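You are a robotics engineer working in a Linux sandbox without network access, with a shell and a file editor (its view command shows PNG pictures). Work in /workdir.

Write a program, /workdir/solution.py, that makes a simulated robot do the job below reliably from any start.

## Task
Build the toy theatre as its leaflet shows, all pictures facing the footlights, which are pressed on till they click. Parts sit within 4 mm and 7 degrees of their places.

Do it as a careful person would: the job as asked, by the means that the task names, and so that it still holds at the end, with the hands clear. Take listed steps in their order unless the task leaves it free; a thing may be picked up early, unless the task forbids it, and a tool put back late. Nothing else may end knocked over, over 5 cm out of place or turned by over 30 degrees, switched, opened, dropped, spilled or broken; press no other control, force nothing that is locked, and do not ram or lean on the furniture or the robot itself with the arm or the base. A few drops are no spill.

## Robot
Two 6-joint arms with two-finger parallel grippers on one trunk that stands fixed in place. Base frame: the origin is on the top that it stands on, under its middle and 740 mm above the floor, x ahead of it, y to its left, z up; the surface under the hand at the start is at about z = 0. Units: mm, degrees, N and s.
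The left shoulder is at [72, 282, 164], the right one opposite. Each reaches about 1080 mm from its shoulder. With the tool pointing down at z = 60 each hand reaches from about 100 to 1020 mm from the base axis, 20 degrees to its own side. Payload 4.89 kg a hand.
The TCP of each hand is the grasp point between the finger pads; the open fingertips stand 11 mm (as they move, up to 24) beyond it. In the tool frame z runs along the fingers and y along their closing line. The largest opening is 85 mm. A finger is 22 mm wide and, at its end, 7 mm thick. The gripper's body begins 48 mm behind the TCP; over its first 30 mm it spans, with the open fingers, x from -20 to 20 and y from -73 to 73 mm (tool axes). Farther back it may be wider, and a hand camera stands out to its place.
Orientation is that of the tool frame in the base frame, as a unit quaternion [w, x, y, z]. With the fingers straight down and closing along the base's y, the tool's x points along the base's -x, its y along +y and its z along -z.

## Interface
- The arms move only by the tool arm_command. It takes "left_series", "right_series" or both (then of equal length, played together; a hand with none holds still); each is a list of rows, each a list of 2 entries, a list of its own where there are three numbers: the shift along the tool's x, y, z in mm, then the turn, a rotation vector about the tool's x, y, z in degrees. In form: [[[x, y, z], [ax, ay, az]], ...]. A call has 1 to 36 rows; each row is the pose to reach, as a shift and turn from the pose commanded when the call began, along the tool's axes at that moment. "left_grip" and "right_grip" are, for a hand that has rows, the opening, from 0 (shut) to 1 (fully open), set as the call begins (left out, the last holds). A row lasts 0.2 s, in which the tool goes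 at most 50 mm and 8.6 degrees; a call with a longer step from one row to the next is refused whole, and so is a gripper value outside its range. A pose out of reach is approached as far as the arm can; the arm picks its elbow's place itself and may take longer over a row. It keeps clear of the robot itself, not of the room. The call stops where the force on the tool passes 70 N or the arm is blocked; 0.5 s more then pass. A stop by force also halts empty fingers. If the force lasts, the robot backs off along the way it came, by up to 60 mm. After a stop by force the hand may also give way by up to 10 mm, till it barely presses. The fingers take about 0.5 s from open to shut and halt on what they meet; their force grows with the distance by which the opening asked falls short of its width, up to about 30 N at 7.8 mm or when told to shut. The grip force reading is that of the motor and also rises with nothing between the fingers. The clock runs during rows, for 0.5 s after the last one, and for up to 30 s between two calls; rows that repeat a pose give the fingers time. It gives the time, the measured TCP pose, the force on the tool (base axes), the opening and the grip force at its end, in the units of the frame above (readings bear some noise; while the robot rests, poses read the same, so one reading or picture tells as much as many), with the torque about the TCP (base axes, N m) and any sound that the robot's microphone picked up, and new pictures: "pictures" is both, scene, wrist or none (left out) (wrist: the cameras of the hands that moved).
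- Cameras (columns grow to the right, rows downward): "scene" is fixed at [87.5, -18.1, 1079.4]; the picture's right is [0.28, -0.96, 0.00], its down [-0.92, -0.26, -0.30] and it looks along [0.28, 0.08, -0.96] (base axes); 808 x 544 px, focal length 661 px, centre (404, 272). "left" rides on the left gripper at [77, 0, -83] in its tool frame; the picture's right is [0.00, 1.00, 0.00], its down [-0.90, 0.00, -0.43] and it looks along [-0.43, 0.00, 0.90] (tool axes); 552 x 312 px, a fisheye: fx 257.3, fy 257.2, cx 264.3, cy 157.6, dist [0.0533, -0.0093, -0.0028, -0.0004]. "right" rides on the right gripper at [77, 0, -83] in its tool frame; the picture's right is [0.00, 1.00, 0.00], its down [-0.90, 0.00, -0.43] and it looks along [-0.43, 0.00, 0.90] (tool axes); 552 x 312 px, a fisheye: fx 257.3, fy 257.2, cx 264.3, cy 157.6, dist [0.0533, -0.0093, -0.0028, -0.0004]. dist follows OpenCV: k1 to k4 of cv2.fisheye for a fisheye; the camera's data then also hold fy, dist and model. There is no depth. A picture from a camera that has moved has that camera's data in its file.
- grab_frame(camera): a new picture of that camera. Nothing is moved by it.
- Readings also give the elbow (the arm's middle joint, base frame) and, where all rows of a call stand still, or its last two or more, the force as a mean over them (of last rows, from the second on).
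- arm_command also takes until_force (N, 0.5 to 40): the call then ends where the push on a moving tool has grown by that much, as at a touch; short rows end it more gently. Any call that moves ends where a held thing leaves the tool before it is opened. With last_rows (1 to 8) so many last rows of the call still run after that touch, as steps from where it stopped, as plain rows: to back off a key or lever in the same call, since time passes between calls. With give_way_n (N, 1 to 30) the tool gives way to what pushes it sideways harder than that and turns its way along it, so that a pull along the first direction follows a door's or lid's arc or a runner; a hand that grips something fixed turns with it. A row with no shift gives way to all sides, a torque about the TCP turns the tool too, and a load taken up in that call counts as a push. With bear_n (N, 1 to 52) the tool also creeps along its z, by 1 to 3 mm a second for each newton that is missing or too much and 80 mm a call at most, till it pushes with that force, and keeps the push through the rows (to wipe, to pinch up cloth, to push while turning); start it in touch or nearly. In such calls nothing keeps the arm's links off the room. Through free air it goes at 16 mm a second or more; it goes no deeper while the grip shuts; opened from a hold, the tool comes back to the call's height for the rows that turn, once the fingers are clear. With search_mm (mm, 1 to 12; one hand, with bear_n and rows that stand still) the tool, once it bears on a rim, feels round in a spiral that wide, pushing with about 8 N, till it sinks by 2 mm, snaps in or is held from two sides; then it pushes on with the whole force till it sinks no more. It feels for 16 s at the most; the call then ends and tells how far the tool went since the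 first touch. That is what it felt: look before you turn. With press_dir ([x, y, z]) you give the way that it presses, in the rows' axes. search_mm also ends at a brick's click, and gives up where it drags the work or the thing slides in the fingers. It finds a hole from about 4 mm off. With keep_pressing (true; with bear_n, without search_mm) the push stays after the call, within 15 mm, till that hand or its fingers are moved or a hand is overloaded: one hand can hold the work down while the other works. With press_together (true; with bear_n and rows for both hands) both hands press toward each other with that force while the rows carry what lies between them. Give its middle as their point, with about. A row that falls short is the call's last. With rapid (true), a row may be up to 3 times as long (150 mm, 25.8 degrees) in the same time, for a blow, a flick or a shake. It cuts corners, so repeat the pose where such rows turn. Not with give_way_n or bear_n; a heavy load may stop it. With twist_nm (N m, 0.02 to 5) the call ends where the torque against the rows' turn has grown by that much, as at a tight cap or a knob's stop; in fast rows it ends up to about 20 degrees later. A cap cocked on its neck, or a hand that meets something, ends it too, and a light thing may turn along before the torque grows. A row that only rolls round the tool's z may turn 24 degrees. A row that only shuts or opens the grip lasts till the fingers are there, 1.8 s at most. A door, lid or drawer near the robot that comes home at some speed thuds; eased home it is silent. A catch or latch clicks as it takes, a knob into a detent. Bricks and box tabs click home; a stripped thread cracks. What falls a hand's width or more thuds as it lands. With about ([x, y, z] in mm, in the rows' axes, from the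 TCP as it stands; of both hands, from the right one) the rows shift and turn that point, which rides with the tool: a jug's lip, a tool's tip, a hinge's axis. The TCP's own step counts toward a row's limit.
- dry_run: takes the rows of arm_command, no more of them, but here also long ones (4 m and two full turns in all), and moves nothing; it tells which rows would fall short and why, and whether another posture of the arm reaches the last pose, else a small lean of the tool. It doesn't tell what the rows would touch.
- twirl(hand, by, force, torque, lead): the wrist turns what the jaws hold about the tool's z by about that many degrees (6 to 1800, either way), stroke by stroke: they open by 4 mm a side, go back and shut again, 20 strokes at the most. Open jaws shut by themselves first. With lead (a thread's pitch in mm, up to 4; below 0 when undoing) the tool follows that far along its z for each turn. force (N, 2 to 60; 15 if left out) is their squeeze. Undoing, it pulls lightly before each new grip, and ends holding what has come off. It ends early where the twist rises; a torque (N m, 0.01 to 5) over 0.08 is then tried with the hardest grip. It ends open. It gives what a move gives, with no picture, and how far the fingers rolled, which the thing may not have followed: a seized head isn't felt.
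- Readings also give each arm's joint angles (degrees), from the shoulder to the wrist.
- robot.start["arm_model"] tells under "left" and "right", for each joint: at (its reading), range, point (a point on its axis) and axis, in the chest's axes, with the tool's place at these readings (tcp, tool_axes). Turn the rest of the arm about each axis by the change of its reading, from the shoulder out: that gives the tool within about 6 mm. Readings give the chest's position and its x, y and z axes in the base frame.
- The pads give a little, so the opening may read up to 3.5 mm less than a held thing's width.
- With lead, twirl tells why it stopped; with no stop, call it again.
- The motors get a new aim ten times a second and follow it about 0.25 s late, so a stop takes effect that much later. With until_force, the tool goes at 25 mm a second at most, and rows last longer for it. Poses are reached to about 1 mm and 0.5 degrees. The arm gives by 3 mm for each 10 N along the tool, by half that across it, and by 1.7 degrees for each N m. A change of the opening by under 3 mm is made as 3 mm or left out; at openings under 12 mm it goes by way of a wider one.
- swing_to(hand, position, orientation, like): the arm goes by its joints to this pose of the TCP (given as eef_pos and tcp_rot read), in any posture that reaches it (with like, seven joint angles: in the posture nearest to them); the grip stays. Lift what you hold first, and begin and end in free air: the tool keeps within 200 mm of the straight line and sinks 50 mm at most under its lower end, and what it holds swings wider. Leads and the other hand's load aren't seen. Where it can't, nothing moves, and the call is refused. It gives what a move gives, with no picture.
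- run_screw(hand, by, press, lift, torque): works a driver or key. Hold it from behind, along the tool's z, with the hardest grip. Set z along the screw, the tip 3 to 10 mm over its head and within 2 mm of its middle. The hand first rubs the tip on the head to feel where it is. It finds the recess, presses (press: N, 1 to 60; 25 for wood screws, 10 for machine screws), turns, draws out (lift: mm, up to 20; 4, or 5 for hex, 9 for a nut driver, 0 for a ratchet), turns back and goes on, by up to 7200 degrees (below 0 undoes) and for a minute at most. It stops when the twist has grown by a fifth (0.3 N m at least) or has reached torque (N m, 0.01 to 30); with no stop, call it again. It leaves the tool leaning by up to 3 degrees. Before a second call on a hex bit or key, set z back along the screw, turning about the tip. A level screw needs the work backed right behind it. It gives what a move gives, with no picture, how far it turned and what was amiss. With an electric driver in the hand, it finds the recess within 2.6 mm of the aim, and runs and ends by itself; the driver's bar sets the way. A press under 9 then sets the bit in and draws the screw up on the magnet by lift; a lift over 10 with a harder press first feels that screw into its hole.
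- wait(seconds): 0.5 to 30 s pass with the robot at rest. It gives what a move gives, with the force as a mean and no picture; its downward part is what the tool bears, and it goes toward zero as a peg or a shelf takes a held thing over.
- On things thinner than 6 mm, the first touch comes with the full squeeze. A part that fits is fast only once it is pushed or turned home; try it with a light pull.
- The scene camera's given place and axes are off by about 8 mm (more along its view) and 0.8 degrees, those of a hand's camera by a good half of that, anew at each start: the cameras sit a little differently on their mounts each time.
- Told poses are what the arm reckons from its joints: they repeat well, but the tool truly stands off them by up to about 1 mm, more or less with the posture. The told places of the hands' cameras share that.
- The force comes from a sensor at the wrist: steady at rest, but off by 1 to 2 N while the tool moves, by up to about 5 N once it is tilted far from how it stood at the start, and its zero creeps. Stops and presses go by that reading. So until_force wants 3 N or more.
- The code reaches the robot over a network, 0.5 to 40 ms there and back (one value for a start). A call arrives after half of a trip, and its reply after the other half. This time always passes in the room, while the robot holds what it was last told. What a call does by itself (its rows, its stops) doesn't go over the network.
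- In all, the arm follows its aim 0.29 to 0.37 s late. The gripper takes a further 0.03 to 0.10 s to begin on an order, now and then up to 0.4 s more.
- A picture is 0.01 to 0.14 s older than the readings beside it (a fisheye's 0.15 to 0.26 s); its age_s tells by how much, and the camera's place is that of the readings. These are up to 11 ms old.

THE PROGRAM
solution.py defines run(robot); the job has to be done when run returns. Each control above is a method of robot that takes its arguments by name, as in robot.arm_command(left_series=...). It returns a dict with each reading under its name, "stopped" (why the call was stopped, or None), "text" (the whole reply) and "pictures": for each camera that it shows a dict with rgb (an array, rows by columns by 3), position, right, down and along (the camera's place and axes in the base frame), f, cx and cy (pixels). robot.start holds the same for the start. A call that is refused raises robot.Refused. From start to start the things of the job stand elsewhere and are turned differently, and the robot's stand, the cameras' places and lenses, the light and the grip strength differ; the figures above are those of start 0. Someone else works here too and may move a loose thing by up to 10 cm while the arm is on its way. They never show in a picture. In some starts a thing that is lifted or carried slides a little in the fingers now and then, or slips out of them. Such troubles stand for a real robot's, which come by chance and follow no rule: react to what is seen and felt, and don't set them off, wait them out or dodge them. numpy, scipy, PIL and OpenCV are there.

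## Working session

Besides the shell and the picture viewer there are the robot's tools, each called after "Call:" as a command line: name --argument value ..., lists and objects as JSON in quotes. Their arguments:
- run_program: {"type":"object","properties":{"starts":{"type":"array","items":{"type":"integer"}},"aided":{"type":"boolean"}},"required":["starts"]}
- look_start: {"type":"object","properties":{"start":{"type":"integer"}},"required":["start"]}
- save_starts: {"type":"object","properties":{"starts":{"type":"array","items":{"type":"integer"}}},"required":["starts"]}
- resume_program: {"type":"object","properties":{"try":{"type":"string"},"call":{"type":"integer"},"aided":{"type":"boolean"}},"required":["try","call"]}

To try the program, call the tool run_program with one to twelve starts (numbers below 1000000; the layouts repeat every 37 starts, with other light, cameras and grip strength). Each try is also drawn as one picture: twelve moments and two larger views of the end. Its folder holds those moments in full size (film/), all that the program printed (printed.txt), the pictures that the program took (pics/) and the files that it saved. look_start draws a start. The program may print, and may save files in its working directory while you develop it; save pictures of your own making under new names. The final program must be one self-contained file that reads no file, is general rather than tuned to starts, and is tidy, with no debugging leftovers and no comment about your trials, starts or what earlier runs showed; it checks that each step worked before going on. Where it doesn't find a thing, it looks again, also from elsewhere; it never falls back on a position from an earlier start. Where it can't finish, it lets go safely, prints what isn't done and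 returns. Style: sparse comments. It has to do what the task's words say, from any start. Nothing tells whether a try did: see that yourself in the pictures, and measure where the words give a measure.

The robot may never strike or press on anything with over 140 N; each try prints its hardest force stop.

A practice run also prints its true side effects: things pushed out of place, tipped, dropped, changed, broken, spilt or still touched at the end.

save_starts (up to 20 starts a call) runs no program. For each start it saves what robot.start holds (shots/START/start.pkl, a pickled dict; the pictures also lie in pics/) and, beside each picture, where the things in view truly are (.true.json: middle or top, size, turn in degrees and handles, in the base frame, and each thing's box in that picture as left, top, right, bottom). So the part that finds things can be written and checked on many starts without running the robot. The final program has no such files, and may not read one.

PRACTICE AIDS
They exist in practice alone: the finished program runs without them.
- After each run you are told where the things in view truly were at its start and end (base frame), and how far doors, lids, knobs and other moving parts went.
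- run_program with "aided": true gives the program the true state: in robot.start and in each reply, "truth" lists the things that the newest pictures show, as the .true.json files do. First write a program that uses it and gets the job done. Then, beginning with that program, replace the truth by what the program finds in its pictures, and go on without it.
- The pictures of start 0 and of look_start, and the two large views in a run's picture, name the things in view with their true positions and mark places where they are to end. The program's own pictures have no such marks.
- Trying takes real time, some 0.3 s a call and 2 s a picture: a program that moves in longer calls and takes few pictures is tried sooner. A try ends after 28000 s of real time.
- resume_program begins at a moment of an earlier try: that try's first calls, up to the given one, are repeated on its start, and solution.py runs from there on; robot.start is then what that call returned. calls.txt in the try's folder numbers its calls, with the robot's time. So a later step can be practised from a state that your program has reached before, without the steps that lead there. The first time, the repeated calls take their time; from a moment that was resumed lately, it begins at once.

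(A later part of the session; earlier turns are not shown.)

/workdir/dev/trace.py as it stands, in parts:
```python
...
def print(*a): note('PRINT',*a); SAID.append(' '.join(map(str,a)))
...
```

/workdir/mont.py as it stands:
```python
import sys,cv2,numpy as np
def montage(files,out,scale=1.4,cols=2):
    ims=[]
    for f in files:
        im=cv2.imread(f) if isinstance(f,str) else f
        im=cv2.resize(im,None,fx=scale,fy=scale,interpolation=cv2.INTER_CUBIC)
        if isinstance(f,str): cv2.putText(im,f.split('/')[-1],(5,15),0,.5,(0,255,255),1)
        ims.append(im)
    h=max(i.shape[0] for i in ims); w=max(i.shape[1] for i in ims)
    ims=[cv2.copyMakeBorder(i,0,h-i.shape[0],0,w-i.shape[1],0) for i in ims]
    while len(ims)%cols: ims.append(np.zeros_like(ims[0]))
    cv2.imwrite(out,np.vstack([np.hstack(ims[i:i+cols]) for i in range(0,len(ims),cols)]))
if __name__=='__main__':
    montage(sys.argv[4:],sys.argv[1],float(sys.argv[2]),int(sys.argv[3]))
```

```bash
cd /workdir; cat src/e_room.py src/f_see.py src/g_find.py
```

```text
# ---------------------------------------------------------------- keeping clear

POST = [box((-52, -52, 0), (52, 52, 45)), box((-70, -32, 0), (42, 32, 130)), box((-90, -28, 0), (18, 28, 1100))]
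OUTS = ((0, 0, 0), (60, 0, 0), (0, 80, 0), (-90, 0, 0), (0, 0, 70), (-60, 0, 35))
CAMERA = pose(np.column_stack([[0, 1, 0], [-0.9026, 0, -0.4305], [-0.4305, 0, 0.9026]]), (77, 0, -83))


def skin(boxes, spacing):
    """Points spread over the faces of the boxes."""
    out = [np.zeros((0, 3))]
    for B, half in boxes:
        P = np.stack(np.meshgrid(*[np.linspace(-h, h, math.ceil(2 * h / spacing) + 1) for h in half]), -1).reshape(-1, 3)
        out.append(apply(B, P[(np.abs(P) > half - 1e-6).any(1)]))
    return np.vstack(out)


def gripper_skin(width, known={}):
    """Points on the fingers and on the rest of the gripper."""
    width = round(width)
    if width not in known:
        boxes = gripper_boxes(width)
        tips = [boxes[i] for i in (2, 3, 7, 8)]
        rest = [b for i, b in enumerate(boxes) if i not in (2, 3, 7, 8)]
        P = skin(rest, 12.0)
        known[width] = skin(tips, 4.0), P[distance(P, rest) > -1]
    return known[width]


def beads(ends):
    """Spheres along the links: middles, radii and link numbers."""
    counts = (4, 4, 12, 4, 12, 5, 4, 4)
    link = np.repeat(np.arange(8), counts)
    s = np.concatenate([np.linspace(0, 1, n) for n in counts])[:, None]
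    return ends[link, 0] * (1 - s) + ends[link, 1] * s, RADII[link], link


def apart(P, r, Q, s):
    return float((np.sqrt(np.maximum((P * P).sum(1)[:, None] + (Q * Q).sum(1) - 2 * P @ Q.T, 0)) - s - np.reshape(r, (-1, 1))).min())


def looking_at(target, azimuth, elevation, reach):
    """Tool pose whose camera has the target in its middle."""
    R = down((0, 0, 0), azimuth, elevation - 64.5)
    C = R @ CAMERA
    return shift(np.asarray(target, float) - C[:3, 2] * reach - C[:3, 3]) @ R


class Room:
    """What stands where, and ways between it."""

    def __init__(self, rig):
        self.rig = rig
        self.things = {"post": POST}
        self.travel = 290.0

    def boxes(self, without=()):
        return [b for name, boxes in self.things.items() if name not in without for b in boxes]

    def gauge(self, hand, width=None, without=(), load=None, other=None):
        """A function of the joint angles: the gaps left by the fingers with their load, and by all else."""
        boxes = self.boxes(without)
        tips, body = gripper_skin(hand.width if width is None else width)
        tips = np.vstack([tips, skin(hand.load if load is None else load, 4.0)])
        span = np.linalg.norm(np.vstack([tips, body]), axis=1).max() + 40
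        middles, sizes = np.array([B[:3, 3] for B, _ in boxes]), np.array([norm(half) for _, half in boxes])
        mate = self.rig.other(hand)
        if other is not False:
            T, ends = mate.frames(mate.q if other is None else other)
            mate_middles, mate_radii, _ = beads(ends)
            mate_boxes = moved(T, gripper_boxes(mate.width) + mate.load)

        def gaps(q):
            T, ends = hand.frames(q)
            near = [b for b, k in zip(boxes, np.linalg.norm(middles - T[:3, 3], axis=1) - sizes < span) if k]
            P, Q = apply(T, tips), apply(T, body)
            C, r, link = beads(ends)
            far, own, Q3 = link >= 3, link <= 2, np.vstack([Q[::3], P[::12]])
            fine = min(distance(P, near).min(), P[:, 2].min())
            coarse = min(distance(Q, near).min() + 6, Q[:, 2].min() + 6, (distance(C[link >= 2], boxes) - r[link >= 2]).min(),
                         (C[far, 2] - r[far]).min(), apart(Q3, 0, C[link <= 4], r[link <= 4]) - 13,
                         apart(C[link >= 5], r[link >= 5], C[own], r[own]) - 13)
            if other is not False:
                coarse = min(coarse, apart(C, r, mate_middles, mate_radii) - 10, apart(Q3, 0, mate_middles, mate_radii) - 10,
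                             (distance(C[far], mate_boxes) - r[far]).min() - 5, distance(Q3, mate_boxes).min() - 5)
            return fine, coarse

        return gaps

    def fits(self, hand, T, gaps, fine=15.0, coarse=15.0):
        q = hand.ik(T)
        return q is not None and all(np.greater_equal(gaps(q), (fine, coarse)))

    def way_out(self, hand, T, lift, gaps):
        """Whether the hand can rise clear, once it has been lifted from this pose."""
        return any(all(self.fits(hand, hand.aside(T, lift + 100 * k, *np.multiply(out, k)), gaps, 0, 2) for k in (0, 0.5, 1)) for out in OUTS)

    def ways(self, hand, goal, width=None, floor=0.0, margin=14.0):
        """Clear ways to the goal as lists of poses, the lowest first; they cross over at the height `floor` or more."""
        ends, gauges = (hand.aim, goal), (self.gauge(hand, max(hand.width, width or 0)), self.gauge(hand, width))
        if not self.fits(hand, goal, gauges[1], -1, 0):
            return
        least = [np.minimum(gaps(hand.q if q is None else q), margin) - 1.5 for gaps, q in zip(gauges, map(hand.ik, ends))]

        def clear(way, gaps=gauges[0]):
            for T in way[4::5] + [T for i, T in enumerate(way) if i % 5 != 4]:
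                need = np.full(2, margin - 1.5)
                for end, low in zip(ends, least):
                    gone = min(norm((T - end)[:2, 3]) - 12, norm((T - end)[:3, 3]) - 50)
                    need = np.minimum(need, low + max(gone, 0) * np.array([0.5, 0.08]))
                if not self.fits(hand, T, gaps, *need):
                    return False
            return True

        @functools.cache
        def leave(end, z, out):
            way = between(ends[end], hand.aside(ends[end], z - ends[end][2, 3], *out), 22)
            return clear(way, gauges[end]) and [ends[end]] + way

        if norm((goal - ends[0])[:2, 3]) > 30:
            floor = max(floor, 45 + skin(hand.load, 500)[:, 2].max() if hand.load else self.travel)
        floor = max(floor, min(T[2, 3] for T in ends))
        levels = [{max(z, floor, T[2, 3]) for z in (0, 100, 130, 160, 200, 240, 290, 340)} for T in ends]
        options = sorted(itertools.product(levels[0], OUTS, levels[1], OUTS),
                         key=lambda o: o[0] + o[2] + abs(o[0] - o[2]) / 2 + 4 * (norm(o[1]) + norm(o[3])))
        side = math.copysign(1, hand.base[1])
        vias = (lambda T: T, lambda T: hand.aside(T, 60, 120), lambda T: down((380, 230 * side, 300)), lambda T: down((430, 400 * side, 300)))
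        for via, option in itertools.product(vias, options):
            out, back = leave(0, *option[:2]), leave(1, *option[2:])
            if out and back:
                a, b = hand.ik(out[-1]), hand.ik(back[-1])
                middle = hand.ik(via(hand.fk((a + b) / 2)))
                if middle is None or not clear([hand.fk(q) for q in (middle, (a + middle) / 2, (middle + b) / 2)]):
                    continue
                across = swing(hand, a, middle) + swing(hand, middle, b)
                if clear(across):
                    yield thinned(ends[0], out[1:] + across + back[-2::-1])

    def allowed(self, hand, way):
        """Whether the robot itself takes this way to its end."""
        picked = [way[i] for i in np.unique(np.linspace(0, len(way) - 1, min(len(way), 36)).round().astype(int))]
        rows, last = [], np.zeros(3)
        for T in picked:
            step = untwist(inv(hand.aim) @ T)
            last = min(step[3:], step[3:] - 360 * unit(step[3:]), key=lambda r: norm(r - last))
            rows.append([step[:3].round(2).tolist(), last.round(2).tolist()])
        try:
            reply = self.rig.call("dry_run", **{f"{hand.name}_series": rows})
        except self.rig.robot.Refused:
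            return True
        return "fall short" not in reply["text"]

    def go(self, hand, goal, then=(), floor=0.0, **options):
        """Move to the goal by a clear way; `then` are poses that must be in reach from there."""
        ways = (way for margin in ((14, 8) if hand.load else (14,)) for way in self.ways(hand, goal, options.get("grip"), floor, margin))
        for way in itertools.islice(ways, 3):
            if self.allowed(hand, way + list(then)):
                stopped = hand.play(way, **options)
                if stopped or norm(hand.T[:3, 3] - goal[:3, 3]) > 8:
                    raise Blocked(f"the {hand.name} hand was stopped on its way: {stopped}")
                hand.unloaded = hand.force
                return True
        return False


def swing(hand, a, b):
    """Poses along an even change of the joint angles, without the first."""
    n = 1
    while True:
        way = [hand.fk(a + (b - a) * i / n) for i in range(n + 1)]
        steps = np.array([untwist(inv(A) @ B) for A, B in zip(way, way[1:])])
        excess = max(np.linalg.norm(steps[:, :3], axis=1).max() / 22, np.linalg.norm(steps[:, 3:], axis=1).max() / 3.9)
        if excess <= 1:
            return way[1:]
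        n = max(n + 1, math.ceil(n * excess))


def thinned(start, way):
    """Drop the poses that lie in line with their neighbours, as far as a row's length allows."""
    out = [start]
    for T, after in zip(way, way[1:]):
        step, part = untwist(inv(out[-1]) @ after), untwist(inv(out[-1]) @ T)
        bend = norm(np.cross(part[:3], unit(step[:3])))
        if norm(step[:3]) > 45 or norm(step[3:]) > 7.9 or bend > 2:
            out.append(T)
    return out[1:] + [way[-1]]


# ---------------------------------------------------------------- measuring

BOARD_ROWS = edges(rectangle(0, 0, 140, 160, BOARD), 4.0, sign=1)


def any_way(*x):
    return twist(x)


def refine(views, T, rows, blockers=(), sigma=(3, 3, 2), reaches=(7, 4, 2.5, 2), move=flat):
    """Fit a thing's pose; `rows` are its edges, or a function of view and pose that gives them."""
    def shown(view):
        own = rows(view, T) if callable(rows) else rows
        return own[seen(view, apply(T, own[:, :3]), blockers)] if len(own) else own

    visible = [(view, view.T, shown(view)) for view in views]
    if sum(len(own) for _, _, own in visible) < 12:
        return T, 0.0
    x, share = fit_edges(lambda x: [(view, C, T @ move(*x), own) for view, C, own in visible], sigma, reaches)
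    return T @ move(*x), share


def bears_out(view, T, rows):
    """The share of the edges that the view confirms, of those along y or of the others, whichever is less."""
    along = np.abs(rows[:, 4]) > 0.9
    return min((refine([view], T, rows[k], sigma=(0.3, 0.3, 0.1), reaches=(2,))[1] for k in (along, ~along) if k.sum() > 15), default=0)


def settle(views, T, rows, blockers=(), **options):
    """Like refine, from a rough pose."""
    best = (T, 0.0)
    for guess in [(0, 0, 0), (0, 0, 4), (0, 0, -4), (8, 0, 0), (-8, 0, 0), (0, 8, 0), (0, -8, 0), (0, 0, 8), (0, 0, -8)]:
        found = refine(views, T @ flat(*guess), rows, blockers, (8, 8, 4), (10, 7, 4, 2.5))[0]
        best = max(best, refine(views, found, rows, blockers, **options), key=lambda fit: fit[1])
        if best[1] > 0.85:
            break
    return best


def calibrate(views, stage, blockers):
    """Fit a hand camera's mount together with the stage's pose."""
    mount = views[0].mount
    visible = [STAGE_ROWS[seen(view, apply(stage, STAGE_ROWS[:, :3]), blockers)] for view in views]
    x, share = fit_edges(lambda x: [(view, view.told @ twist(x[:6]), stage @ flat(*x[6:]), rows) for view, rows in zip(views, visible)],
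                         [5, 5, 5, 0.7, 0.7, 0.7, 5, 5, 2], (14, 10, 7, 4, 2.5, 2, 2), np.r_[mount, 0, 0, 0])
    return x[:6], stage @ flat(*x[6:]), share


# ---------------------------------------------------------------- finding things on the desk

CELL = 2.0
PLAN = np.stack(np.meshgrid(np.arange(-30, 762, CELL), np.arange(-660, 720, CELL), indexing="ij"), -1)
SHADES = {"stage": lambda r, b, _: (r > 0.24) & (r < 0.55) & (b < -0.07) & (r + b > 0.03),
          "board": lambda r, b, _: (r > 0.12) & (r < 0.33) & (b < -0.16) & (b > -0.48) & (r + b < 0.02),
          "desk": lambda r, b, _: (np.abs(r) < 0.04) & (np.abs(b) < 0.045),
          "paper": lambda r, b, light: (r > 0.035) & (r < 0.13) & (b > -0.11) & (light > np.median(light) + 0.1),
          "red": lambda r, b, _: (r > 0.62) & (b > -0.35)}


def balance(views):
    """Learn a camera's colour cast from the bare desk."""
    P = np.dstack([PLAN, 0 * PLAN[..., 0]])[60:290:4, 130:560:4].reshape(-1, 3)
    tints = np.vstack([np.column_stack(view.colours(P[seen(view, P)])[:2]) for view in views])
    middle = np.zeros(2)
    for width in (0.1, 0.06, 0.04):
        middle = np.median(tints[np.linalg.norm(tints - middle, axis=1) < width], 0)
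    views[0].cast += middle


def plan_view(view, z, blockers=(), plan=PLAN):
    """The picture's colours laid over the plan at the height z, and where it shows that height."""
    P = np.dstack([plan, z + 0 * plan[..., 0]])
    few = P[1::3, 1::3]
    shown = seen(view, few.reshape(-1, 3), blockers).reshape(few.shape[:2]) & (np.linalg.norm(few - view.T[:3, 3], axis=2) < 700)
    return view.colours(P), np.kron(shown, np.ones((3, 3), np.float32))


def shade_plan(views, shade, z, blockers=()):
    """From 1 where all pictures show that shade to -1 where none does; 0 where nothing is seen."""
    layers = [plan_view(view, z, blockers) for view in views]
    votes = sum(shown * (2.0 * SHADES[shade](*colours) - 1) for colours, shown in layers)
    return (votes / np.maximum(sum(shown for _, shown in layers), 1)).astype(np.float32)


def match(plan, inside, around, yaws, ahead=0.0):
    """Best pose of a patch of half sizes `inside` within a rim `around`, and how well it fits (1 at most)."""
    small = cv2.resize(plan, None, fx=0.5, fy=0.5, interpolation=cv2.INTER_AREA)
    n = math.ceil(math.hypot(*around) / (2 * CELL))
    offsets = 2 * CELL * np.stack(np.meshgrid(*[np.arange(-n, n + 1)] * 2, indexing="ij"), -1)
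    best = (-1.0, None)
    for yaw in yaws:
        own = offsets @ turn(Z, yaw)[:2, :2]
        core = (np.abs(own) <= inside).all(2)
        rim = (np.abs(own + (ahead, 0)) <= around).all(2) & ~core
        score = cv2.filter2D(small, -1, (core / core.sum() - rim / rim.sum()).astype(np.float32) / 2, borderType=cv2.BORDER_CONSTANT)
        i, j = np.unravel_index(score.argmax(), score.shape)
        if score[i, j] > best[0]:
            best = float(score[i, j]), flat(*PLAN[2 * i, 2 * j] + CELL / 2, yaw)
    return best[::-1]


def blank(plan, T, half):
    """The plan without a patch."""
    own = np.abs((PLAN - T[:2, 3]) @ T[:2, :2])
    return np.where((own < half).all(2), np.float32(-1), plan)


def knob_plan(views, solid, z, blockers=(), plan=PLAN):
    """How much each spot looks like a footlight or a finial, over the pictures that show it."""
    disc = cv2.getStructuringElement(cv2.MORPH_ELLIPSE, (7, 7)).astype(np.float32)
    total, count = 0.0, 0.0
    for view in views:
        colours, shown = plan_view(view, z, blockers, plan)
        r, b, light = (cv2.filter2D(c.astype(np.float32), -1, disc / disc.sum()) for c in colours)
        if solid is FOOTLIGHT:
            value, fits = light, (r > 0.01) & (r < 0.17) & (b > -0.22) & (b < 0.02)
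        else:
            value, fits = -b, (r > 0.1) & (r < 0.45) & (b < -0.38)
        ring = np.array([ndimage.shift(value, 11 * turn(Z, 22.5 * k)[:2, 0], order=0, mode="nearest") for k in range(16)])
        around = np.maximum(np.sort(ring, 0)[-5], np.minimum(ring[:8], ring[8:]).max(0))
        bare = ndimage.uniform_filter(1.0 * sum(SHADES[k](*colours) for k in ("desk", "board", "stage")), 27)
        total = total + shown * fits * np.tanh(np.maximum(value - around, 0) / 0.35) * np.clip(2 * bare, 0.3, 1)
        count = count + shown
    return ndimage.gaussian_filter(total / (count + 0.6), 1.2)


def crease_plan(views, blockers):
    """The share of the pictures that show an edge at each spot, of those that look down on it."""
    total, count = 0.0, 0.0
    for view in views:
        (_, _, light), shown = plan_view(view, 25, blockers)
        shown = shown * (np.linalg.norm(PLAN - view.T[:2, 3], axis=2) < 0.9 * view.T[2, 3])
        total = total + shown * (np.abs(ndimage.gaussian_filter(light, 1) - ndimage.gaussian_filter(light, 3)) > 0.025)
        count = count + shown
    return total / np.maximum(count, 1)


def peaks(plan, least, most=8):
    top = np.argwhere((plan == ndimage.maximum_filter(plan, 11)) & (plan > least))
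    return sorted(map(tuple, top), key=lambda k: -plan[k])[:most]


def floor_at(P, supports):
    """Height of what lies under these points."""
    z = np.zeros(P.shape[:-1])
    for B, half in supports:
        z = np.where((np.abs((P[..., :2] - B[:2, 3]) @ B[:2, :2]) < half[:2]).all(-1), np.maximum(z, B[2, 3] + half[2]), z)
    return z


def stencil(view, solid):
    """The view with a picture that is white where it shows the part's colour."""
    r, b, _ = view.colours()

    def above(value, level, width):
        return np.clip(0.5 + (value - level) / width, 0, 1)

    if solid is FOOTLIGHT:
        white = np.maximum(above(r - b, 0.085, 0.1), above(view.rgb[..., 1], 246, 8)) * above(b - r, -0.33, 0.14) * above(r, 0, 0.04)
    else:
        white = above(-b, 0.5, 0.25) * above(r, 0.05, 0.1) * above(-r, -0.5, 0.1)
    out = copy.copy(view)
    out.rgb = np.dstack([100 + 60 * white] * 3).astype(np.float32)
    return out


def silhouette(view, solid, T, corner, size):
    mask = np.zeros((size, size), np.uint8)
    for _, uv in solid.hulls(view, T):
        cv2.fillConvexPoly(mask, np.round((uv - corner) * 16).astype(np.int32), 255, cv2.LINE_AA, 4)
    return cv2.GaussianBlur(mask.astype(np.float32) / 255, (0, 0), 0.7) ** 3


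def unblocked(view, uv, p, blockers):
    """At which of these pixels nothing known would hide a part that is as far away as this point."""
    P = view.T[:3, 3] + view.rays(uv) * (norm(p - view.T[:3, 3]) - 10)
    return seen(view, P.reshape(-1, 3), blockers).reshape(uv.shape[:2])


def hole_seen(views, T):
    """Above 0 if a footlight's dark hole shows where this pose has it, below 0 if it shows elsewhere or is missing."""
    votes = []
    for view in views:
        C = view.T
        light = cv2.GaussianBlur(np.log(view.rgb[..., 1] + 3), (0, 0), 0.8)
        size = int(9 * view.f[0] / norm(T[:3, 3] - C[:3, 3])) | 1
        pits = cv2.morphologyEx(light, cv2.MORPH_BLACKHAT, cv2.getStructuringElement(cv2.MORPH_ELLIPSE, (size, size)))
        facing = unit(T[:3, 3] - C[:3, 3]) @ T[:3, 2]
        spot = rings([(1.2, 0 if facing > 0 else FOOTLIGHT.height - 1)], 6)
        dark = min(view.sample(view.project(apply(T, spot)), pits).max() / 0.3, 1)
        if abs(facing) > 0.35:
            votes.append(dark - 0.5 if facing > 0 else min(0, 0.5 - dark))
    return sum(votes) / len(views)


def fit_knob(views, solid, near, supports, blockers, span=30):
    """Pose of a footlight or finial near a point, how well its outline fits, and its lead over a different pose."""
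    height, width = views[0].rgb.shape[:2]
    uv = np.stack(np.meshgrid(np.arange(1.0, width, 3), np.arange(1.0, height, 3)), -1)
    stencils = [(stencil(view, solid).rgb[..., 0] - 130) / 30 * cv2.resize(np.float32(unblocked(view, uv, near, blockers)), (width, height))
                for view in views]
    steps = np.arange(-span, span + 1.0)
    grid = np.stack(np.meshgrid(near[0] + steps, near[1] + steps), -1).reshape(-1, 2)
    floors = np.unique(np.vstack([np.column_stack([grid, floor_at(grid + d, supports)])
                                  for d in itertools.product((-3, 3), repeat=2)]), axis=0)
    half = shift(0, 0, solid.height / 2)
    tilts = {0: 1, 88: 16} if solid is FINIAL else {0: 1, 90: 16, 139: 10, 180: 1}
    guesses = []
    for tilt, count in tilts.items():
        turned = []
        for k in range(count):
            R = turn(Z, 360 * k / count) @ turn(Y, tilt) @ inv(half)
            middles = floors - apply(R, solid.points)[:, 2].min() * Z
            cover = -0.1 * (np.linalg.norm(middles[:, :2] - near[:2], axis=1) / span) ** 2
            for view, white in zip(views, stencils):
                scale = view.f[0] / norm(near - view.T[:3, 3])
                n = int(22 * scale)
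                mask = silhouette(view, solid, shift(near) @ R, view.project(near) - n, 2 * n + 1)
                score = cv2.filter2D(white, -1, mask)
                cover = cover + view.sample(view.project(middles), score) / (17 * solid.height * scale ** 2) / len(views)
            turned.append((cover.max(), shift(middles[cover.argmax()]) @ R))
        guesses += sorted(turned, key=lambda guess: -guess[0])[:count // 2 + 1]
    found = []
    for cover, T in guesses:
        for reaches in ((3, 2), (2,)):
            T, _ = refine(views, T, solid.rows, blockers, (2, 2, 0.25, 3, 3), reaches,
                          lambda x, y, z, a, b, T=T: inv(T) @ shift(x, y, z) @ T @ half @ twist([0, 0, 0, a, b, 0]) @ inv(half))
        fit = agreement(views, solid, T, blockers)
        found.append((fit + 0.5 * cover + (0.3 * hole_seen(views, T) if solid is FOOTLIGHT else 0), fit, T))
    score, fit, T = max(found, key=lambda f: f[0])
    return T, fit, score - max([f[0] for f in found if angle(f[2][:3, 2], T[:3, 2]) > 35], default=0)


def agreement(views, solid, T, blockers):
    """From 0 to 1: how well the pictures bear out the part's outline."""
    scores = [np.zeros(1)]
    for view in views:
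        rows = solid.rows(view, T)
        rows = rows[seen(view, apply(T, rows[:, :3]), blockers)] if len(rows) else rows
        if len(rows):
            uv, _, strength = trace(view, view.T, T, rows, 2)
            miss = np.linalg.norm(uv - view.project(apply(T, rows[:, :3])), axis=1)
            scores.append(np.minimum(strength / 0.15, 1) * np.exp(-0.5 * (miss / 0.8) ** 2))
    return float(np.concatenate(scores).mean())


def coverage(views, solid, T, blockers):
    """For each view, how much of the part's silhouette shows its colour, and how much of a ring around that."""
    shares = []
    for view in views:
        middle = apply(T, (0, 0, solid.height / 2))
        scale = view.f[0] / norm(middle - view.T[:3, 3])
        n = int(30 * scale)
        corner = view.project(middle) - n
        uv = corner + np.stack(np.meshgrid(*[np.arange(2 * n + 1)] * 2), -1)
        outside = ndimage.distance_transform_edt(silhouette(view, solid, T, corner, 2 * n + 1) < 0.3) / scale
        shown = unblocked(view, uv, middle, blockers)
        white = (stencil(view, solid).sample(uv)[..., 0] - 100) / 60
        shares.append([white[k].sum() / max(k.sum(), 30) for k in (shown & (outside == 0), shown & (outside > 2.5) & (outside < 10))])
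    return np.array(shares).T


def red_share(views, P, blockers):
    red = np.concatenate([SHADES["red"](*view.colours(P))[seen(view, P, blockers)] for view in views])
    return red.sum() / max(len(red), 1)


def red_bar(views, near, blockers, known):
    """A pillar's rough pose, either way up, along the best bar of red near a point that is no known thing; or None."""
    steps = np.arange(-140, 141, 4.0)
    P = np.stack(np.meshgrid(near[0] + steps, near[1] + steps, np.arange(4, 160, 4.0)), -1).reshape(len(steps), -1, 3)
    red = np.array([SHADES["red"](*view.colours(P)) for view in views])
    P, red = P[red.sum(0) > 1], red[:, red.sum(0) > 1]
    shown = np.array([seen(view, P, blockers) for view in views])
    P = P[((shown & red).sum(0) > 1) & (red >= shown).all(0) & (distance(P, known) > 2)]
    if len(P) < 120:
        return None
    few = P[::len(P) // 400 + 1]
    D, best = few[:, None] - few, (-np.inf,)
    squares = (D * D).sum(2)
    for k in range(300):
        axis = (turn(Z, 137.5 * k) @ turn(Y, math.degrees(math.acos(k / 299))))[:3, 2]
        along = np.abs(D @ axis)
        close = squares - along ** 2 < 10 ** 2
        count = (close & (along < 54)).sum(1) - (close & (along > 62) & (along < 90)).sum(1)
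        best = max(best, (count.max(), few[count.argmax()], axis), key=lambda option: option[0])
    _, middle, axis = best
    for _ in range(3):
        Q = P[(np.linalg.norm(np.cross(P - middle, axis), axis=1) < 13) & (np.abs((P - middle) @ axis) < 62)]
        axis = np.linalg.eigh(np.cov(Q.T))[1][:, -1]
        middle = Q.mean(0) + axis * np.percentile((Q - Q.mean(0)) @ axis, (2, 98)).mean()
    return shift(middle) @ turn(Z, math.degrees(math.atan2(axis[1], axis[0]))) @ turn(Y, angle(axis, Z)) @ inv(PILLAR_MIDDLE)


def fit_pillar(views, guess, blockers):
    """The pillar's pose, how well its outline fits, and its lead over the reverse pose; it cannot stand on its peg."""
    def fitted(T, reaches):
        T, _ = refine(views, T, PILLAR.rows, blockers, (4, 4, 5, 4, 4, 15), reaches, lambda *x: PILLAR_MIDDLE @ twist(x) @ inv(PILLAR_MIDDLE))
        return agreement(views, PILLAR, T, blockers), T

    _, T = max((fitted(fitted(guess @ shift(0, 0, z) @ turn(Z, roll), (7, 4))[1], (3, 2)) for z in (0, 8, -8) for roll in (0, 30, 60)),
               key=lambda fit: fit[0])
    both = [fitted(T @ PILLAR_MIDDLE @ turn(X, a) @ inv(PILLAR_MIDDLE), (3, 2, 2)) for a in (0, 180)]
    (other, _), (fit, T) = sorted(((fit + 0.03 * T[2, 2] ** 3, T) for fit, T in both), key=lambda fit: fit[0])
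    return T, fit, fit - other
```

```bash
cd /workdir; cat runs/036_start113/printed.txt | tail -20; tail -50 runs/036_start113/calls.txt | cut -c1-200; ls runs/036_start113/pics | tail -30; cat dev/trace.py; cat dev/drop.py; cat dev/load.py
```

```text
footlight 1: in place
footlight 2: in place
waves: in place
whale: in place
boat: in place
houses: in place
lighthouse: in place
hills: in place
clock tower: in place
fir tree: it has slipped out of the right hand
fir tree: it stands neither in its rack nor on the stage
fir tree: it stands neither in its rack nor on the stage
fir tree: it stands neither in its rack nor on the stage
fir tree: it stands neither in its rack nor on the stage
fir tree: it stands neither in its rack nor on the stage
Stopped: it stands neither in its rack nor on the stage. Not done: fir tree, sky, pillar 1, pillar 2, header, finial 1, finial 2.
276 499.3 s arm_command
277 499.4 s dry_run
278 501.7 s arm_command
279 501.9 s dry_run
280 503.8 s arm_command
281 503.9 s dry_run
282 507.0 s arm_command
283 507.1 s dry_run
284 509.4 s arm_command
285 512.0 s arm_command
286 512.1 s dry_run
287 514.8 s arm_command
288 514.9 s dry_run
289 516.8 s arm_command
290 516.8 s dry_run
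291 519.1 s arm_command
292 519.4 s dry_run
293 521.2 s arm_command
294 521.4 s dry_run
295 524.4 s arm_command
296 524.6 s dry_run
297 526.9 s arm_command
298 529.4 s arm_command
299 529.5 s dry_run
300 532.2 s arm_command
301 532.3 s dry_run
302 534.2 s arm_command
303 534.3 s dry_run
304 536.6 s arm_command
305 536.8 s dry_run
306 538.7 s arm_command
307 538.8 s dry_run
308 541.9 s arm_command
309 542.0 s dry_run
310 544.3 s arm_command
311 546.9 s arm_command
312 546.9 s dry_run
313 549.7 s arm_command
314 549.8 s dry_run
315 551.7 s arm_command
316 551.8 s dry_run
317 554.1 s arm_command
318 554.3 s dry_run
319 556.2 s arm_command
320 556.3 s dry_run
321 559.4 s arm_command
322 559.5 s dry_run
323 561.8 s arm_command
324 561.9 s dry_run
325 564.6 s arm_command
321_right.json
321_right.png
325_left.json
325_left.png
327_left.json
327_left.png
332_right.json
332_right.png
334_right.json
334_right.png
339_left.json
339_left.png
341_left.json
341_left.png
346_right.json
346_right.png
348_right.json
348_right.png
352_left.json
352_left.png
354_left.json
354_left.png
360_right.json
360_right.png
362_right.json
362_right.png
366_left.json
366_left.png
368_left.json
368_left.png
# dev wrapper: logs what the job does into calls.log, keeps views + state snapshots
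exec(open('/workdir/dev/load.py').read())
import builtins,traceback,time
LOG=[None]; STORE=[]; JOB=[None]
def note(*a): LOG[0].f.write('# '+' '.join(map(str,a))+'\n'); LOG[0].f.flush()
def print(*a): note('PRINT',*a); SAID.append(' '.join(map(str,a)))
SAID=[]
def fmt(x):
    if isinstance(x,np.ndarray) and x.shape==(4,4): return f"T({x[0,3]:.1f},{x[1,3]:.1f},{x[2,3]:.1f}|y{yaw_of(x):.1f} t{angle(x[:3,2],Z):.0f})"
    if isinstance(x,np.ndarray): return str(x.round(2)) if x.size<8 else 'arr'
    if isinstance(x,(float,np.floating)): return f'{x:.2f}'
    if isinstance(x,(tuple,list)): return '['+' '.join(map(fmt,x))+']' if not(len(x) and isinstance(x[0],View)) and len(x)<7 else f'{len(x)}v'
    if hasattr(x,'name'): return x.name
    if isinstance(x,(str,int,bool,type(None))): return str(x)
    return '.'
DEPTH=[0]
def spy(owner,name,nargs=2,quiet=False,enter=False):
    f=owner[name] if isinstance(owner,dict) else getattr(owner,name); skip=0 if isinstance(owner,dict) else 1
    def g(*a,**k):
        if enter: note('>',name,*map(fmt,a[skip:skip+nargs]))
        DEPTH[0]+=quiet
        try: r=f(*a,**k)
        finally: DEPTH[0]-=quiet
        if not DEPTH[0] and not enter: note(name,*map(fmt,a[skip:skip+nargs]),'=>',fmt(r))
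        return r
    owner.__setitem__(name,g) if isinstance(owner,dict) else setattr(owner,name,g)
G_=globals()
spy(G_,'refine',2); spy(G_,'settle',2,True); spy(G_,'fit_knob',3,True); spy(G_,'agreement',2); spy(G_,'calibrate',1); spy(G_,'painted_side',1); spy(G_,'match',0)
spy(G_,'fit_pillar',0,True); spy(G_,'red_bar',0); spy(G_,'red_share',0); spy(Desk,'find_flat',1,enter=True); spy(Desk,'heaps',2); spy(Cloth,'move',2,enter=True); spy(Desk,'fit_header',2,True); spy(Desk,'find',1); spy(Desk,'confirm',2); spy(Desk,'refit',2,True); spy(G_,'coverage',2); spy(Desk,'relocate',2,enter=True); spy(Desk,'park',0,enter=False) if 0 else None
for n_,k_ in(('take',4),('insert',2),('set_aside',3),('back_off',0)): spy(Job,n_,k_,enter=True)
_notice=Desk.notice
def notice(self,views,*a):
    _notice(self,views,*a); note('leads',*[s.name[:2]+':'+','.join(f"({T[0,3]:.0f},{T[1,3]:.0f}){k:.2f}" for k,T,n in L[:7]) for s,L in self.leads.items()])
Desk.notice=notice
_go=Room.go
def go_(self,hand,goal,*a,**k):
    r=_go(self,hand,goal,*a,**k)
    if not r: note('NOWAY',hand.name,fmt(goal))
    return r
Room.go=go_
_view=Hand.view
def view_(self):
    v=_view(self)
    if not STORE or STORE[-1][0]!=LOG[0].n:
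        w=copy.copy(v); w.rgb=v.rgb.astype(np.uint8); STORE.append((LOG[0].n,self.name,w.__dict__,dict(JOB[0].desk.poses),self.T,self.width,self.held.copy()))
    return v
Hand.view=view_
_line=Hand.play
def play_(self,poses,*a,**k):
    r=_line(self,poses,*a,**k); j=JOB[0]
    if self.load and ('until_force' in k or 'bear_n' in k) and j.todo and 'stage' in j.desk.poses:
        note('   err',untwist(inv(j.desk.poses['stage']@j.todo[0].seat)@self.T@self.held).round(1).tolist())
    return r
Hand.play=play_
SNAP={}
def snapshot(job):
    d=job.desk; sol=lambda s:s.name
    SNAP[LOG[0].n]=pickle.dumps(dict(things=d.things,poses=d.poses,shapes=d.shapes,under=d.under,leads={s.name:v for s,v in d.leads.items()},todo=len(job.todo),cloths=[c.p for c in d.cloths],
        hands={h.name:(h.mount,h.cast,h.aim,h.load,h.held) for h in job.hands}))
    note('SNAP',job.todo[0].name,'at call',LOG[0].n)
def restore(job,path,call):
    S=pickle.loads(pickle.load(open(path+'/snaps.pkl','rb'))[call]); d=job.desk
    d.things,d.poses,d.shapes,d.under=S['things'],S['poses'],S['shapes'],S['under']; d.travel=150.; d.count=itertools.count(1000)
    d.leads={s:S['leads'].get(s.name,[]) for s in d.leads}; job.todo=job.todo[-S['todo']:]
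    for h in job.hands: h.mount[:],h.cast[:],h.aim,h.load,h.held=S['hands'][h.name]; h.unloaded=h.force
    d.survey=lambda:None; d.cloths=[Cloth(d,p) for p in S.get('cloths',[np.array([648.,399,30])])]
_do=Job.do
def do_(self,step):
    snapshot(self); pickle.dump(SNAP,open('snaps.pkl','wb')); return _do(self,step)
Job.do=do_
_init=Job.__init__
SETUP=[lambda job:None]
def init_(self,robot): _init(self,robot); JOB[0]=self; SETUP[0](self)
Job.__init__=init_
_run=run
def run(robot):
    LOG[0]=Spy(robot)
    try: _run(LOG[0])
    except Exception: note(traceback.format_exc()); SAID.append(traceback.format_exc()[-100:])
    finally:
        pickle.dump(STORE,open('views.pkl','wb'))
        builtins.print(' | '.join(s for s in SAID if not s.endswith('in place'))[-160:])
# practice drops: take the part, carry it to a spot, let it fall, and let the job recover it
exec(open('/workdir/dev/trace.py').read())
def drops(job,cases,cap=420):
    d=job.desk; step=job.todo[0]
    for p,yaw,lean in cases:
        CAP[0]=LOG[0].t-LOG[0].start.get('time',0)+cap if LOG[0].t else cap
        try:
            hand=next((h for h in job.hands if h.load),None)
            if hand is None:
                job.fetch(step); hand=next(h for h in job.hands if h.load)
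            G=next(G for G in (down(np.add(p,(0,0,up)),yaw+a,lean*s) for b in (0,30,-30,60,-60,90) for up in (0,25) for a,s in((b,1),(b+180,-1))) if d.go(hand,G))
            hand.load=[]; hand.grip(40); note('DROPPED',p,yaw,lean)
            hand.line(shift(0,0,110)@hand.aim); job.left_at(step.part,hand.T[:3,3]+(30,30,0))
        except Lost as e: note('REAL SLIP'); job.left_at(step.part,e.where)
        job.do(step); print('ok',round(LOG[0].t))
import glob,pickle,sys
sys.path.insert(0,'/workdir')
for _f in sorted(glob.glob('/workdir/src/[a-y]_*.py')):
    exec(compile(open(_f).read(),_f,'exec'),globals())
from mont import montage
class Fake:
    def __init__(s,n): s.start=pickle.load(open(f'/workdir/shots/{n}/start.pkl','rb'))
def jpath(h,G):
    q0,q1=h.ik(h.T),h.ik(G)
    n=2
    while True:
        P=[h.fk(q0+(q1-q0)*i/n) for i in range(n+1)]
        d=[untwist(inv(a)@b) for a,b in zip(P,P[1:])]
        if max(norm(x[:3]) for x in d)<45 and max(norm(x[3:]) for x in d)<8: return P[1:]
        n+=1
CAM=pose(np.column_stack([[0,1,0],[-.9026,0,-.4305],[-.4305,0,.9026]]),(77,0,-83))
def eye_pose(target,az,el,d):
    R=down((0,0,0),az,-(90-el-25.5)); C=R@CAM
    return shift(np.array(target)-C[:3,2]*d-C[:3,3])@R
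CAP=[2000]
class Spy:
    """Logs calls to calls.log and keeps replies with pictures."""
    def __init__(s,robot):
        s._r=robot; s.start={'arm_model':Fake(1).start['arm_model'],**robot.start}; s.Refused=robot.Refused; s.n=0; s.f=open('calls.log','w'); s.keep=[]; s.t=0
    def __getattr__(s,name):
        fn=getattr(s._r,name)
        def call(**k):
            if getattr(s,'t',0)-s.start.get('time',0)>CAP[0]: raise RuntimeError('dev time cap')
            try: r=fn(**k); s.t=r.get('time',s.t) if name!='dry_run' else s.t
            except s.Refused as e:
                s.f.write(f'REFUSED {name} {e}\n'); s.f.flush(); raise
            if name!='dry_run':
                s.n+=1
                o={a:(f"{len(b)}r {np.round(b[-1],1).ravel().tolist()}" if a.endswith('series') else b) for a,b in k.items()}
                hs=[h for h in('left','right') if h+'_series' in k] or ['left']
                t=' '.join(f"{r.get(h+'_eef_pos')} w{r.get(h+'_width')} F{r.get(h+'_wrist_force')} M{r.get(h+'_moment')}" for h in hs)
                known=('stops so far','left_','right_','chest','time','left joints','right joints')
                extra=' ; '.join(l for l in r['text'].split('\n') if not l.startswith(known))
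                s.f.write(f"{s.n} t{r.get('time')} {name[:4]} {o} -> {t} {extra}\n"); s.f.flush()
            elif 'fall short' in r['text']: s.f.write('DRY '+r['text'][:300].replace('\n',' ')+'\n'); s.f.flush()
            return r
        return call
def draw(view,items,scale=2):
    im=cv2.resize(np.ascontiguousarray(view.rgb[...,::-1]).astype(np.uint8),None,fx=scale,fy=scale,interpolation=cv2.INTER_CUBIC)
    for uv,col in items:
        for p in np.asarray(uv).reshape(-1,2):
            if np.all(np.abs(p)<5000): cv2.circle(im,tuple(int(a) for a in ((p+.5)*scale-.5)*8),6,col,-1,cv2.LINE_AA,3)
    return im
def leaflet_boxes(T):
    return [box((0,-210,-3),(297,210,0),T@turn(Y,-55)), box((60,-210,0),(180,210,80),T), box((175,-900,0),(400,900,1200),T), box((-900,-900,0),(400,-620,1200),T)]
def truth_desk(n):
    job=Job(FakeRobot(n)); d=job.desk; t={x['name']:x for x in shot_truth(n)}
    P=lambda x: flat(*x['centre'][:2],x['yaw']+90)
    A=P(t['waves panel'])@shift(105,60,0); B=P(t['sailing boat figure'])@shift(-25,20,0)
    for name,T in zip(BASES,(P(t['theatre stage']),A,B)): d.put(name,T,BASES[name][4])
    for name,(part,rack,place) in STORED.items(): d.put(name,d.poses[rack]@shift(*place,9),part.boxes,rack)
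    d.put('leaflet',flat(A[0,3]+157,A[1,3]-298,0),LEAFLET); back,right=A[0,3]+331,B[1,3]-325
    d.things["walls"]=[box((back,-1200,0),(back+300,1200,1200)),box((-900,right-300,0),(back,right,1200))]; d.travel=150.
    if 'theatre header' in t: d.put('loose header',laid(P(t['theatre header']),d.supports()),HEADER.boxes)
    for h in job.hands: setq(h,h.ik(PARKS[h.name][0]))
    return job
import json
def shot_truth(n):
    out={}
    for cam in ('scene','left','right'):
        t=json.load(open(f'/workdir/shots/{n}/pics/000_{cam}.true.json'))
        t=t if isinstance(t,list) else [v for v in t.values() if isinstance(v,list)][0]
        for x in t: out[(x['name'],tuple(x['centre']))]=x
    return list(out.values())
def setq(h,q):
    T=h.fk(q); x,y,z,w=Rotation.from_matrix(T[:3,:3]).as_quat(); L=h.rig.last
    L[h.name+'_joint angles']=np.insert(q,2,0); L[h.name+'_eef_pos']=T[:3,3]; L[h.name+'_tcp_rot']=[w,x,y,z]; h.aim=T
def sheet(ims,cols=2,out='/workdir/tmp/a.png'):
    h=max(i.shape[0] for i in ims); w=max(i.shape[1] for i in ims); rows=-(-len(ims)//cols)
    S=np.zeros((h*rows,w*cols,3),np.uint8)
    for k,i in enumerate(ims): S[k//cols*h:k//cols*h+i.shape[0],k%cols*w:k%cols*w+i.shape[1]]=i
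    cv2.imwrite(out,S)
def replay(run):
    """rig + views (with .tag,.hand) of a data-collection run"""
    D=pickle.load(open(f'/workdir/runs/{run}/data.pkl','rb')); rig=Rig(Fake(1)); V=[]
    for d in D['data']:
        h=getattr(rig,d['hand']); o=rig.other(h); setq(rig.left,d['ql']); setq(rig.right,d['qr'])
        rig.last[h.name+'_width']=d['w']; rig.last[o.name+'_width']=d['wo']; rig.last['pictures']={h.name:d['pic']}
        v=h.view(); v.tag=d['tag']; v.hand=h.name; V.append(v)
    return rig,V,D
RUNS=[f'012_start{s}' for s in (0,2,7,9,13,15,17,18,26,33)]
def stored(run):
    out={}
    for n,hand,d,poses,T,w,held in pickle.load(open(f'/workdir/runs/{run}/views.pkl','rb')):
        v=View.__new__(View); v.__dict__.update(d); v.rgb=v.rgb.astype(np.float32); v.hand,v.poses,v.tool,v.width,v.held,v.n=hand,poses,T,w,held,n; out[n]=v
    return out
class FakeRobot(Fake):
    class Refused(Exception): pass
def offline(run,call):
    """a job restored from a snapshot, arms parked, for planning tests"""
    job=Job(FakeRobot(1)); S=pickle.loads(pickle.load(open(f'/workdir/runs/{run}/snaps.pkl','rb'))[call]); d=job.desk
    d.things,d.poses,d.shapes,d.under=S['things'],S['poses'],S['shapes'],S['under']; d.travel=150.; d.count=itertools.count(1000)
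    d.leads={s:S['leads'].get(s.name,[]) for s in d.leads}; job.todo=job.todo[-S['todo']:]
    for h in job.hands: setq(h,h.ik(PARKS[h.name][0]))
    return job
def face(v,T,ys,zs,k=3,x=0):
    u,w=np.meshgrid(np.arange(*ys,1/k),np.arange(*zs,1/k)); return np.clip(v.sample(v.project(apply(T,np.dstack([x+0*u,u,w]))))[...,::-1],0,255).astype(np.uint8)[::-1]
```

```bash
cd /workdir; ls runs/036_start113/pics | grep png | awk -F_ '$1>250 && $1<312' | tr '\n' ' '; sed -n 250,280p runs/036_start113/calls.txt | tr '\n' ';'; python -c "
import cv2,glob,numpy as np
fs=[f for f in sorted(glob.glob('runs/036_start113/pics/*.png')) if 262<int(f.split('/')[-1][:3])<290]
print(fs)
ims=[cv2.imread(f) for f in fs[:8]]
while len(ims)%2: ims.append(ims[0]*0)
cv2.imwrite('tmp/a.png',np.vstack([np.hstack(ims[i:i+2]) for i in range(0,len(ims),2)]))
"; cat runs/036_start113/pics/321_right.json
```

```text
252_left.png 254_left.png 262_left.png 264_left.png 269_right.png 271_right.png 278_right.png 280_right.png 290_right.png 292_right.png 294_right.png 297_right.png 305_right.png 307_right.png 311_left.png 250 458.3 s dry_run;251 461.8 s arm_command;252 462.0 s dry_run;253 465.7 s arm_command;254 466.7 s arm_command;255 468.9 s arm_command;256 469.9 s arm_command;257 473.2 s arm_command;258 474.1 s arm_command;259 475.8 s arm_command;260 477.6 s arm_command;261 478.1 s arm_command;262 478.2 s dry_run;263 481.9 s arm_command;264 482.0 s dry_run;265 484.3 s arm_command;266 484.5 s dry_run;267 486.4 s arm_command;268 486.5 s dry_run;269 489.6 s arm_command;270 489.7 s dry_run;271 492.0 s arm_command;272 494.6 s arm_command;273 494.7 s dry_run;274 497.4 s arm_command;275 497.4 s dry_run;276 499.3 s arm_command;277 499.4 s dry_run;278 501.7 s arm_command;279 501.9 s dry_run;280 503.8 s arm_command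;['runs/036_start113/pics/264_left.png', 'runs/036_start113/pics/269_right.png', 'runs/036_start113/pics/271_right.png', 'runs/036_start113/pics/278_right.png', 'runs/036_start113/pics/280_right.png']
{"position": [383.8, -427.7, 243.1], "right": [-0.7092, 0.705, 0.0008], "down": [0.5787, 0.5815, 0.5717], "along": [0.4026, 0.406, -0.8205], "f": 257.3, "cx": 264.3, "cy": 157.6, "fy": 257.2, "dist": [0.0533, -0.0093, -0.0028, -0.0004], "model": "fisheye", "age_s": 0.25}
```

View /workdir/tmp/a.png

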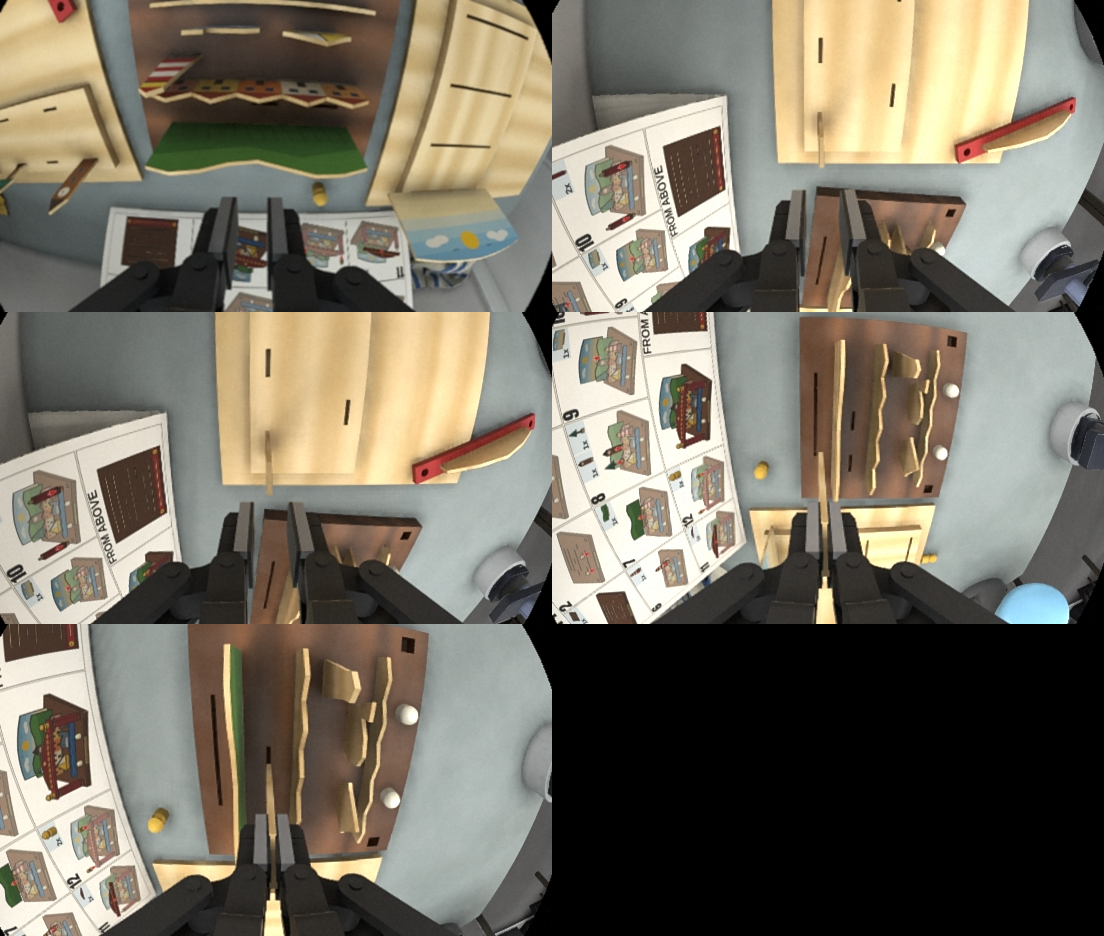

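```bash
cd /workdir; ls runs/036_start113/pics | grep png | awk -F_ '$1>290' | tr '\n' ' '; python -c "
import cv2,glob,numpy as np
fs=[f for f in sorted(glob.glob('runs/036_start113/pics/*.png')) if 296<int(f.split('/')[-1][:3])<325]
print(fs)
ims=[cv2.imread(f) for f in fs[:8]]
while len(ims)%2: ims.append(ims[0]*0)
cv2.imwrite('tmp/a.png',np.vstack([np.hstack(ims[i:i+2]) for i in range(0,len(ims),2)]))
"
```

```text
292_right.png 294_right.png 297_right.png 305_right.png 307_right.png 311_left.png 313_left.png 319_right.png 321_right.png 325_left.png 327_left.png 332_right.png 334_right.png 339_left.png 341_left.png 346_right.png 348_right.png 352_left.png 354_left.png 360_right.png 362_right.png 366_left.png 368_left.png ['runs/036_start113/pics/297_right.png', 'runs/036_start113/pics/305_right.png', 'runs/036_start113/pics/307_right.png', 'runs/036_start113/pics/311_left.png', 'runs/036_start113/pics/313_left.png', 'runs/036_start113/pics/319_right.png', 'runs/036_start113/pics/321_right.png']
```

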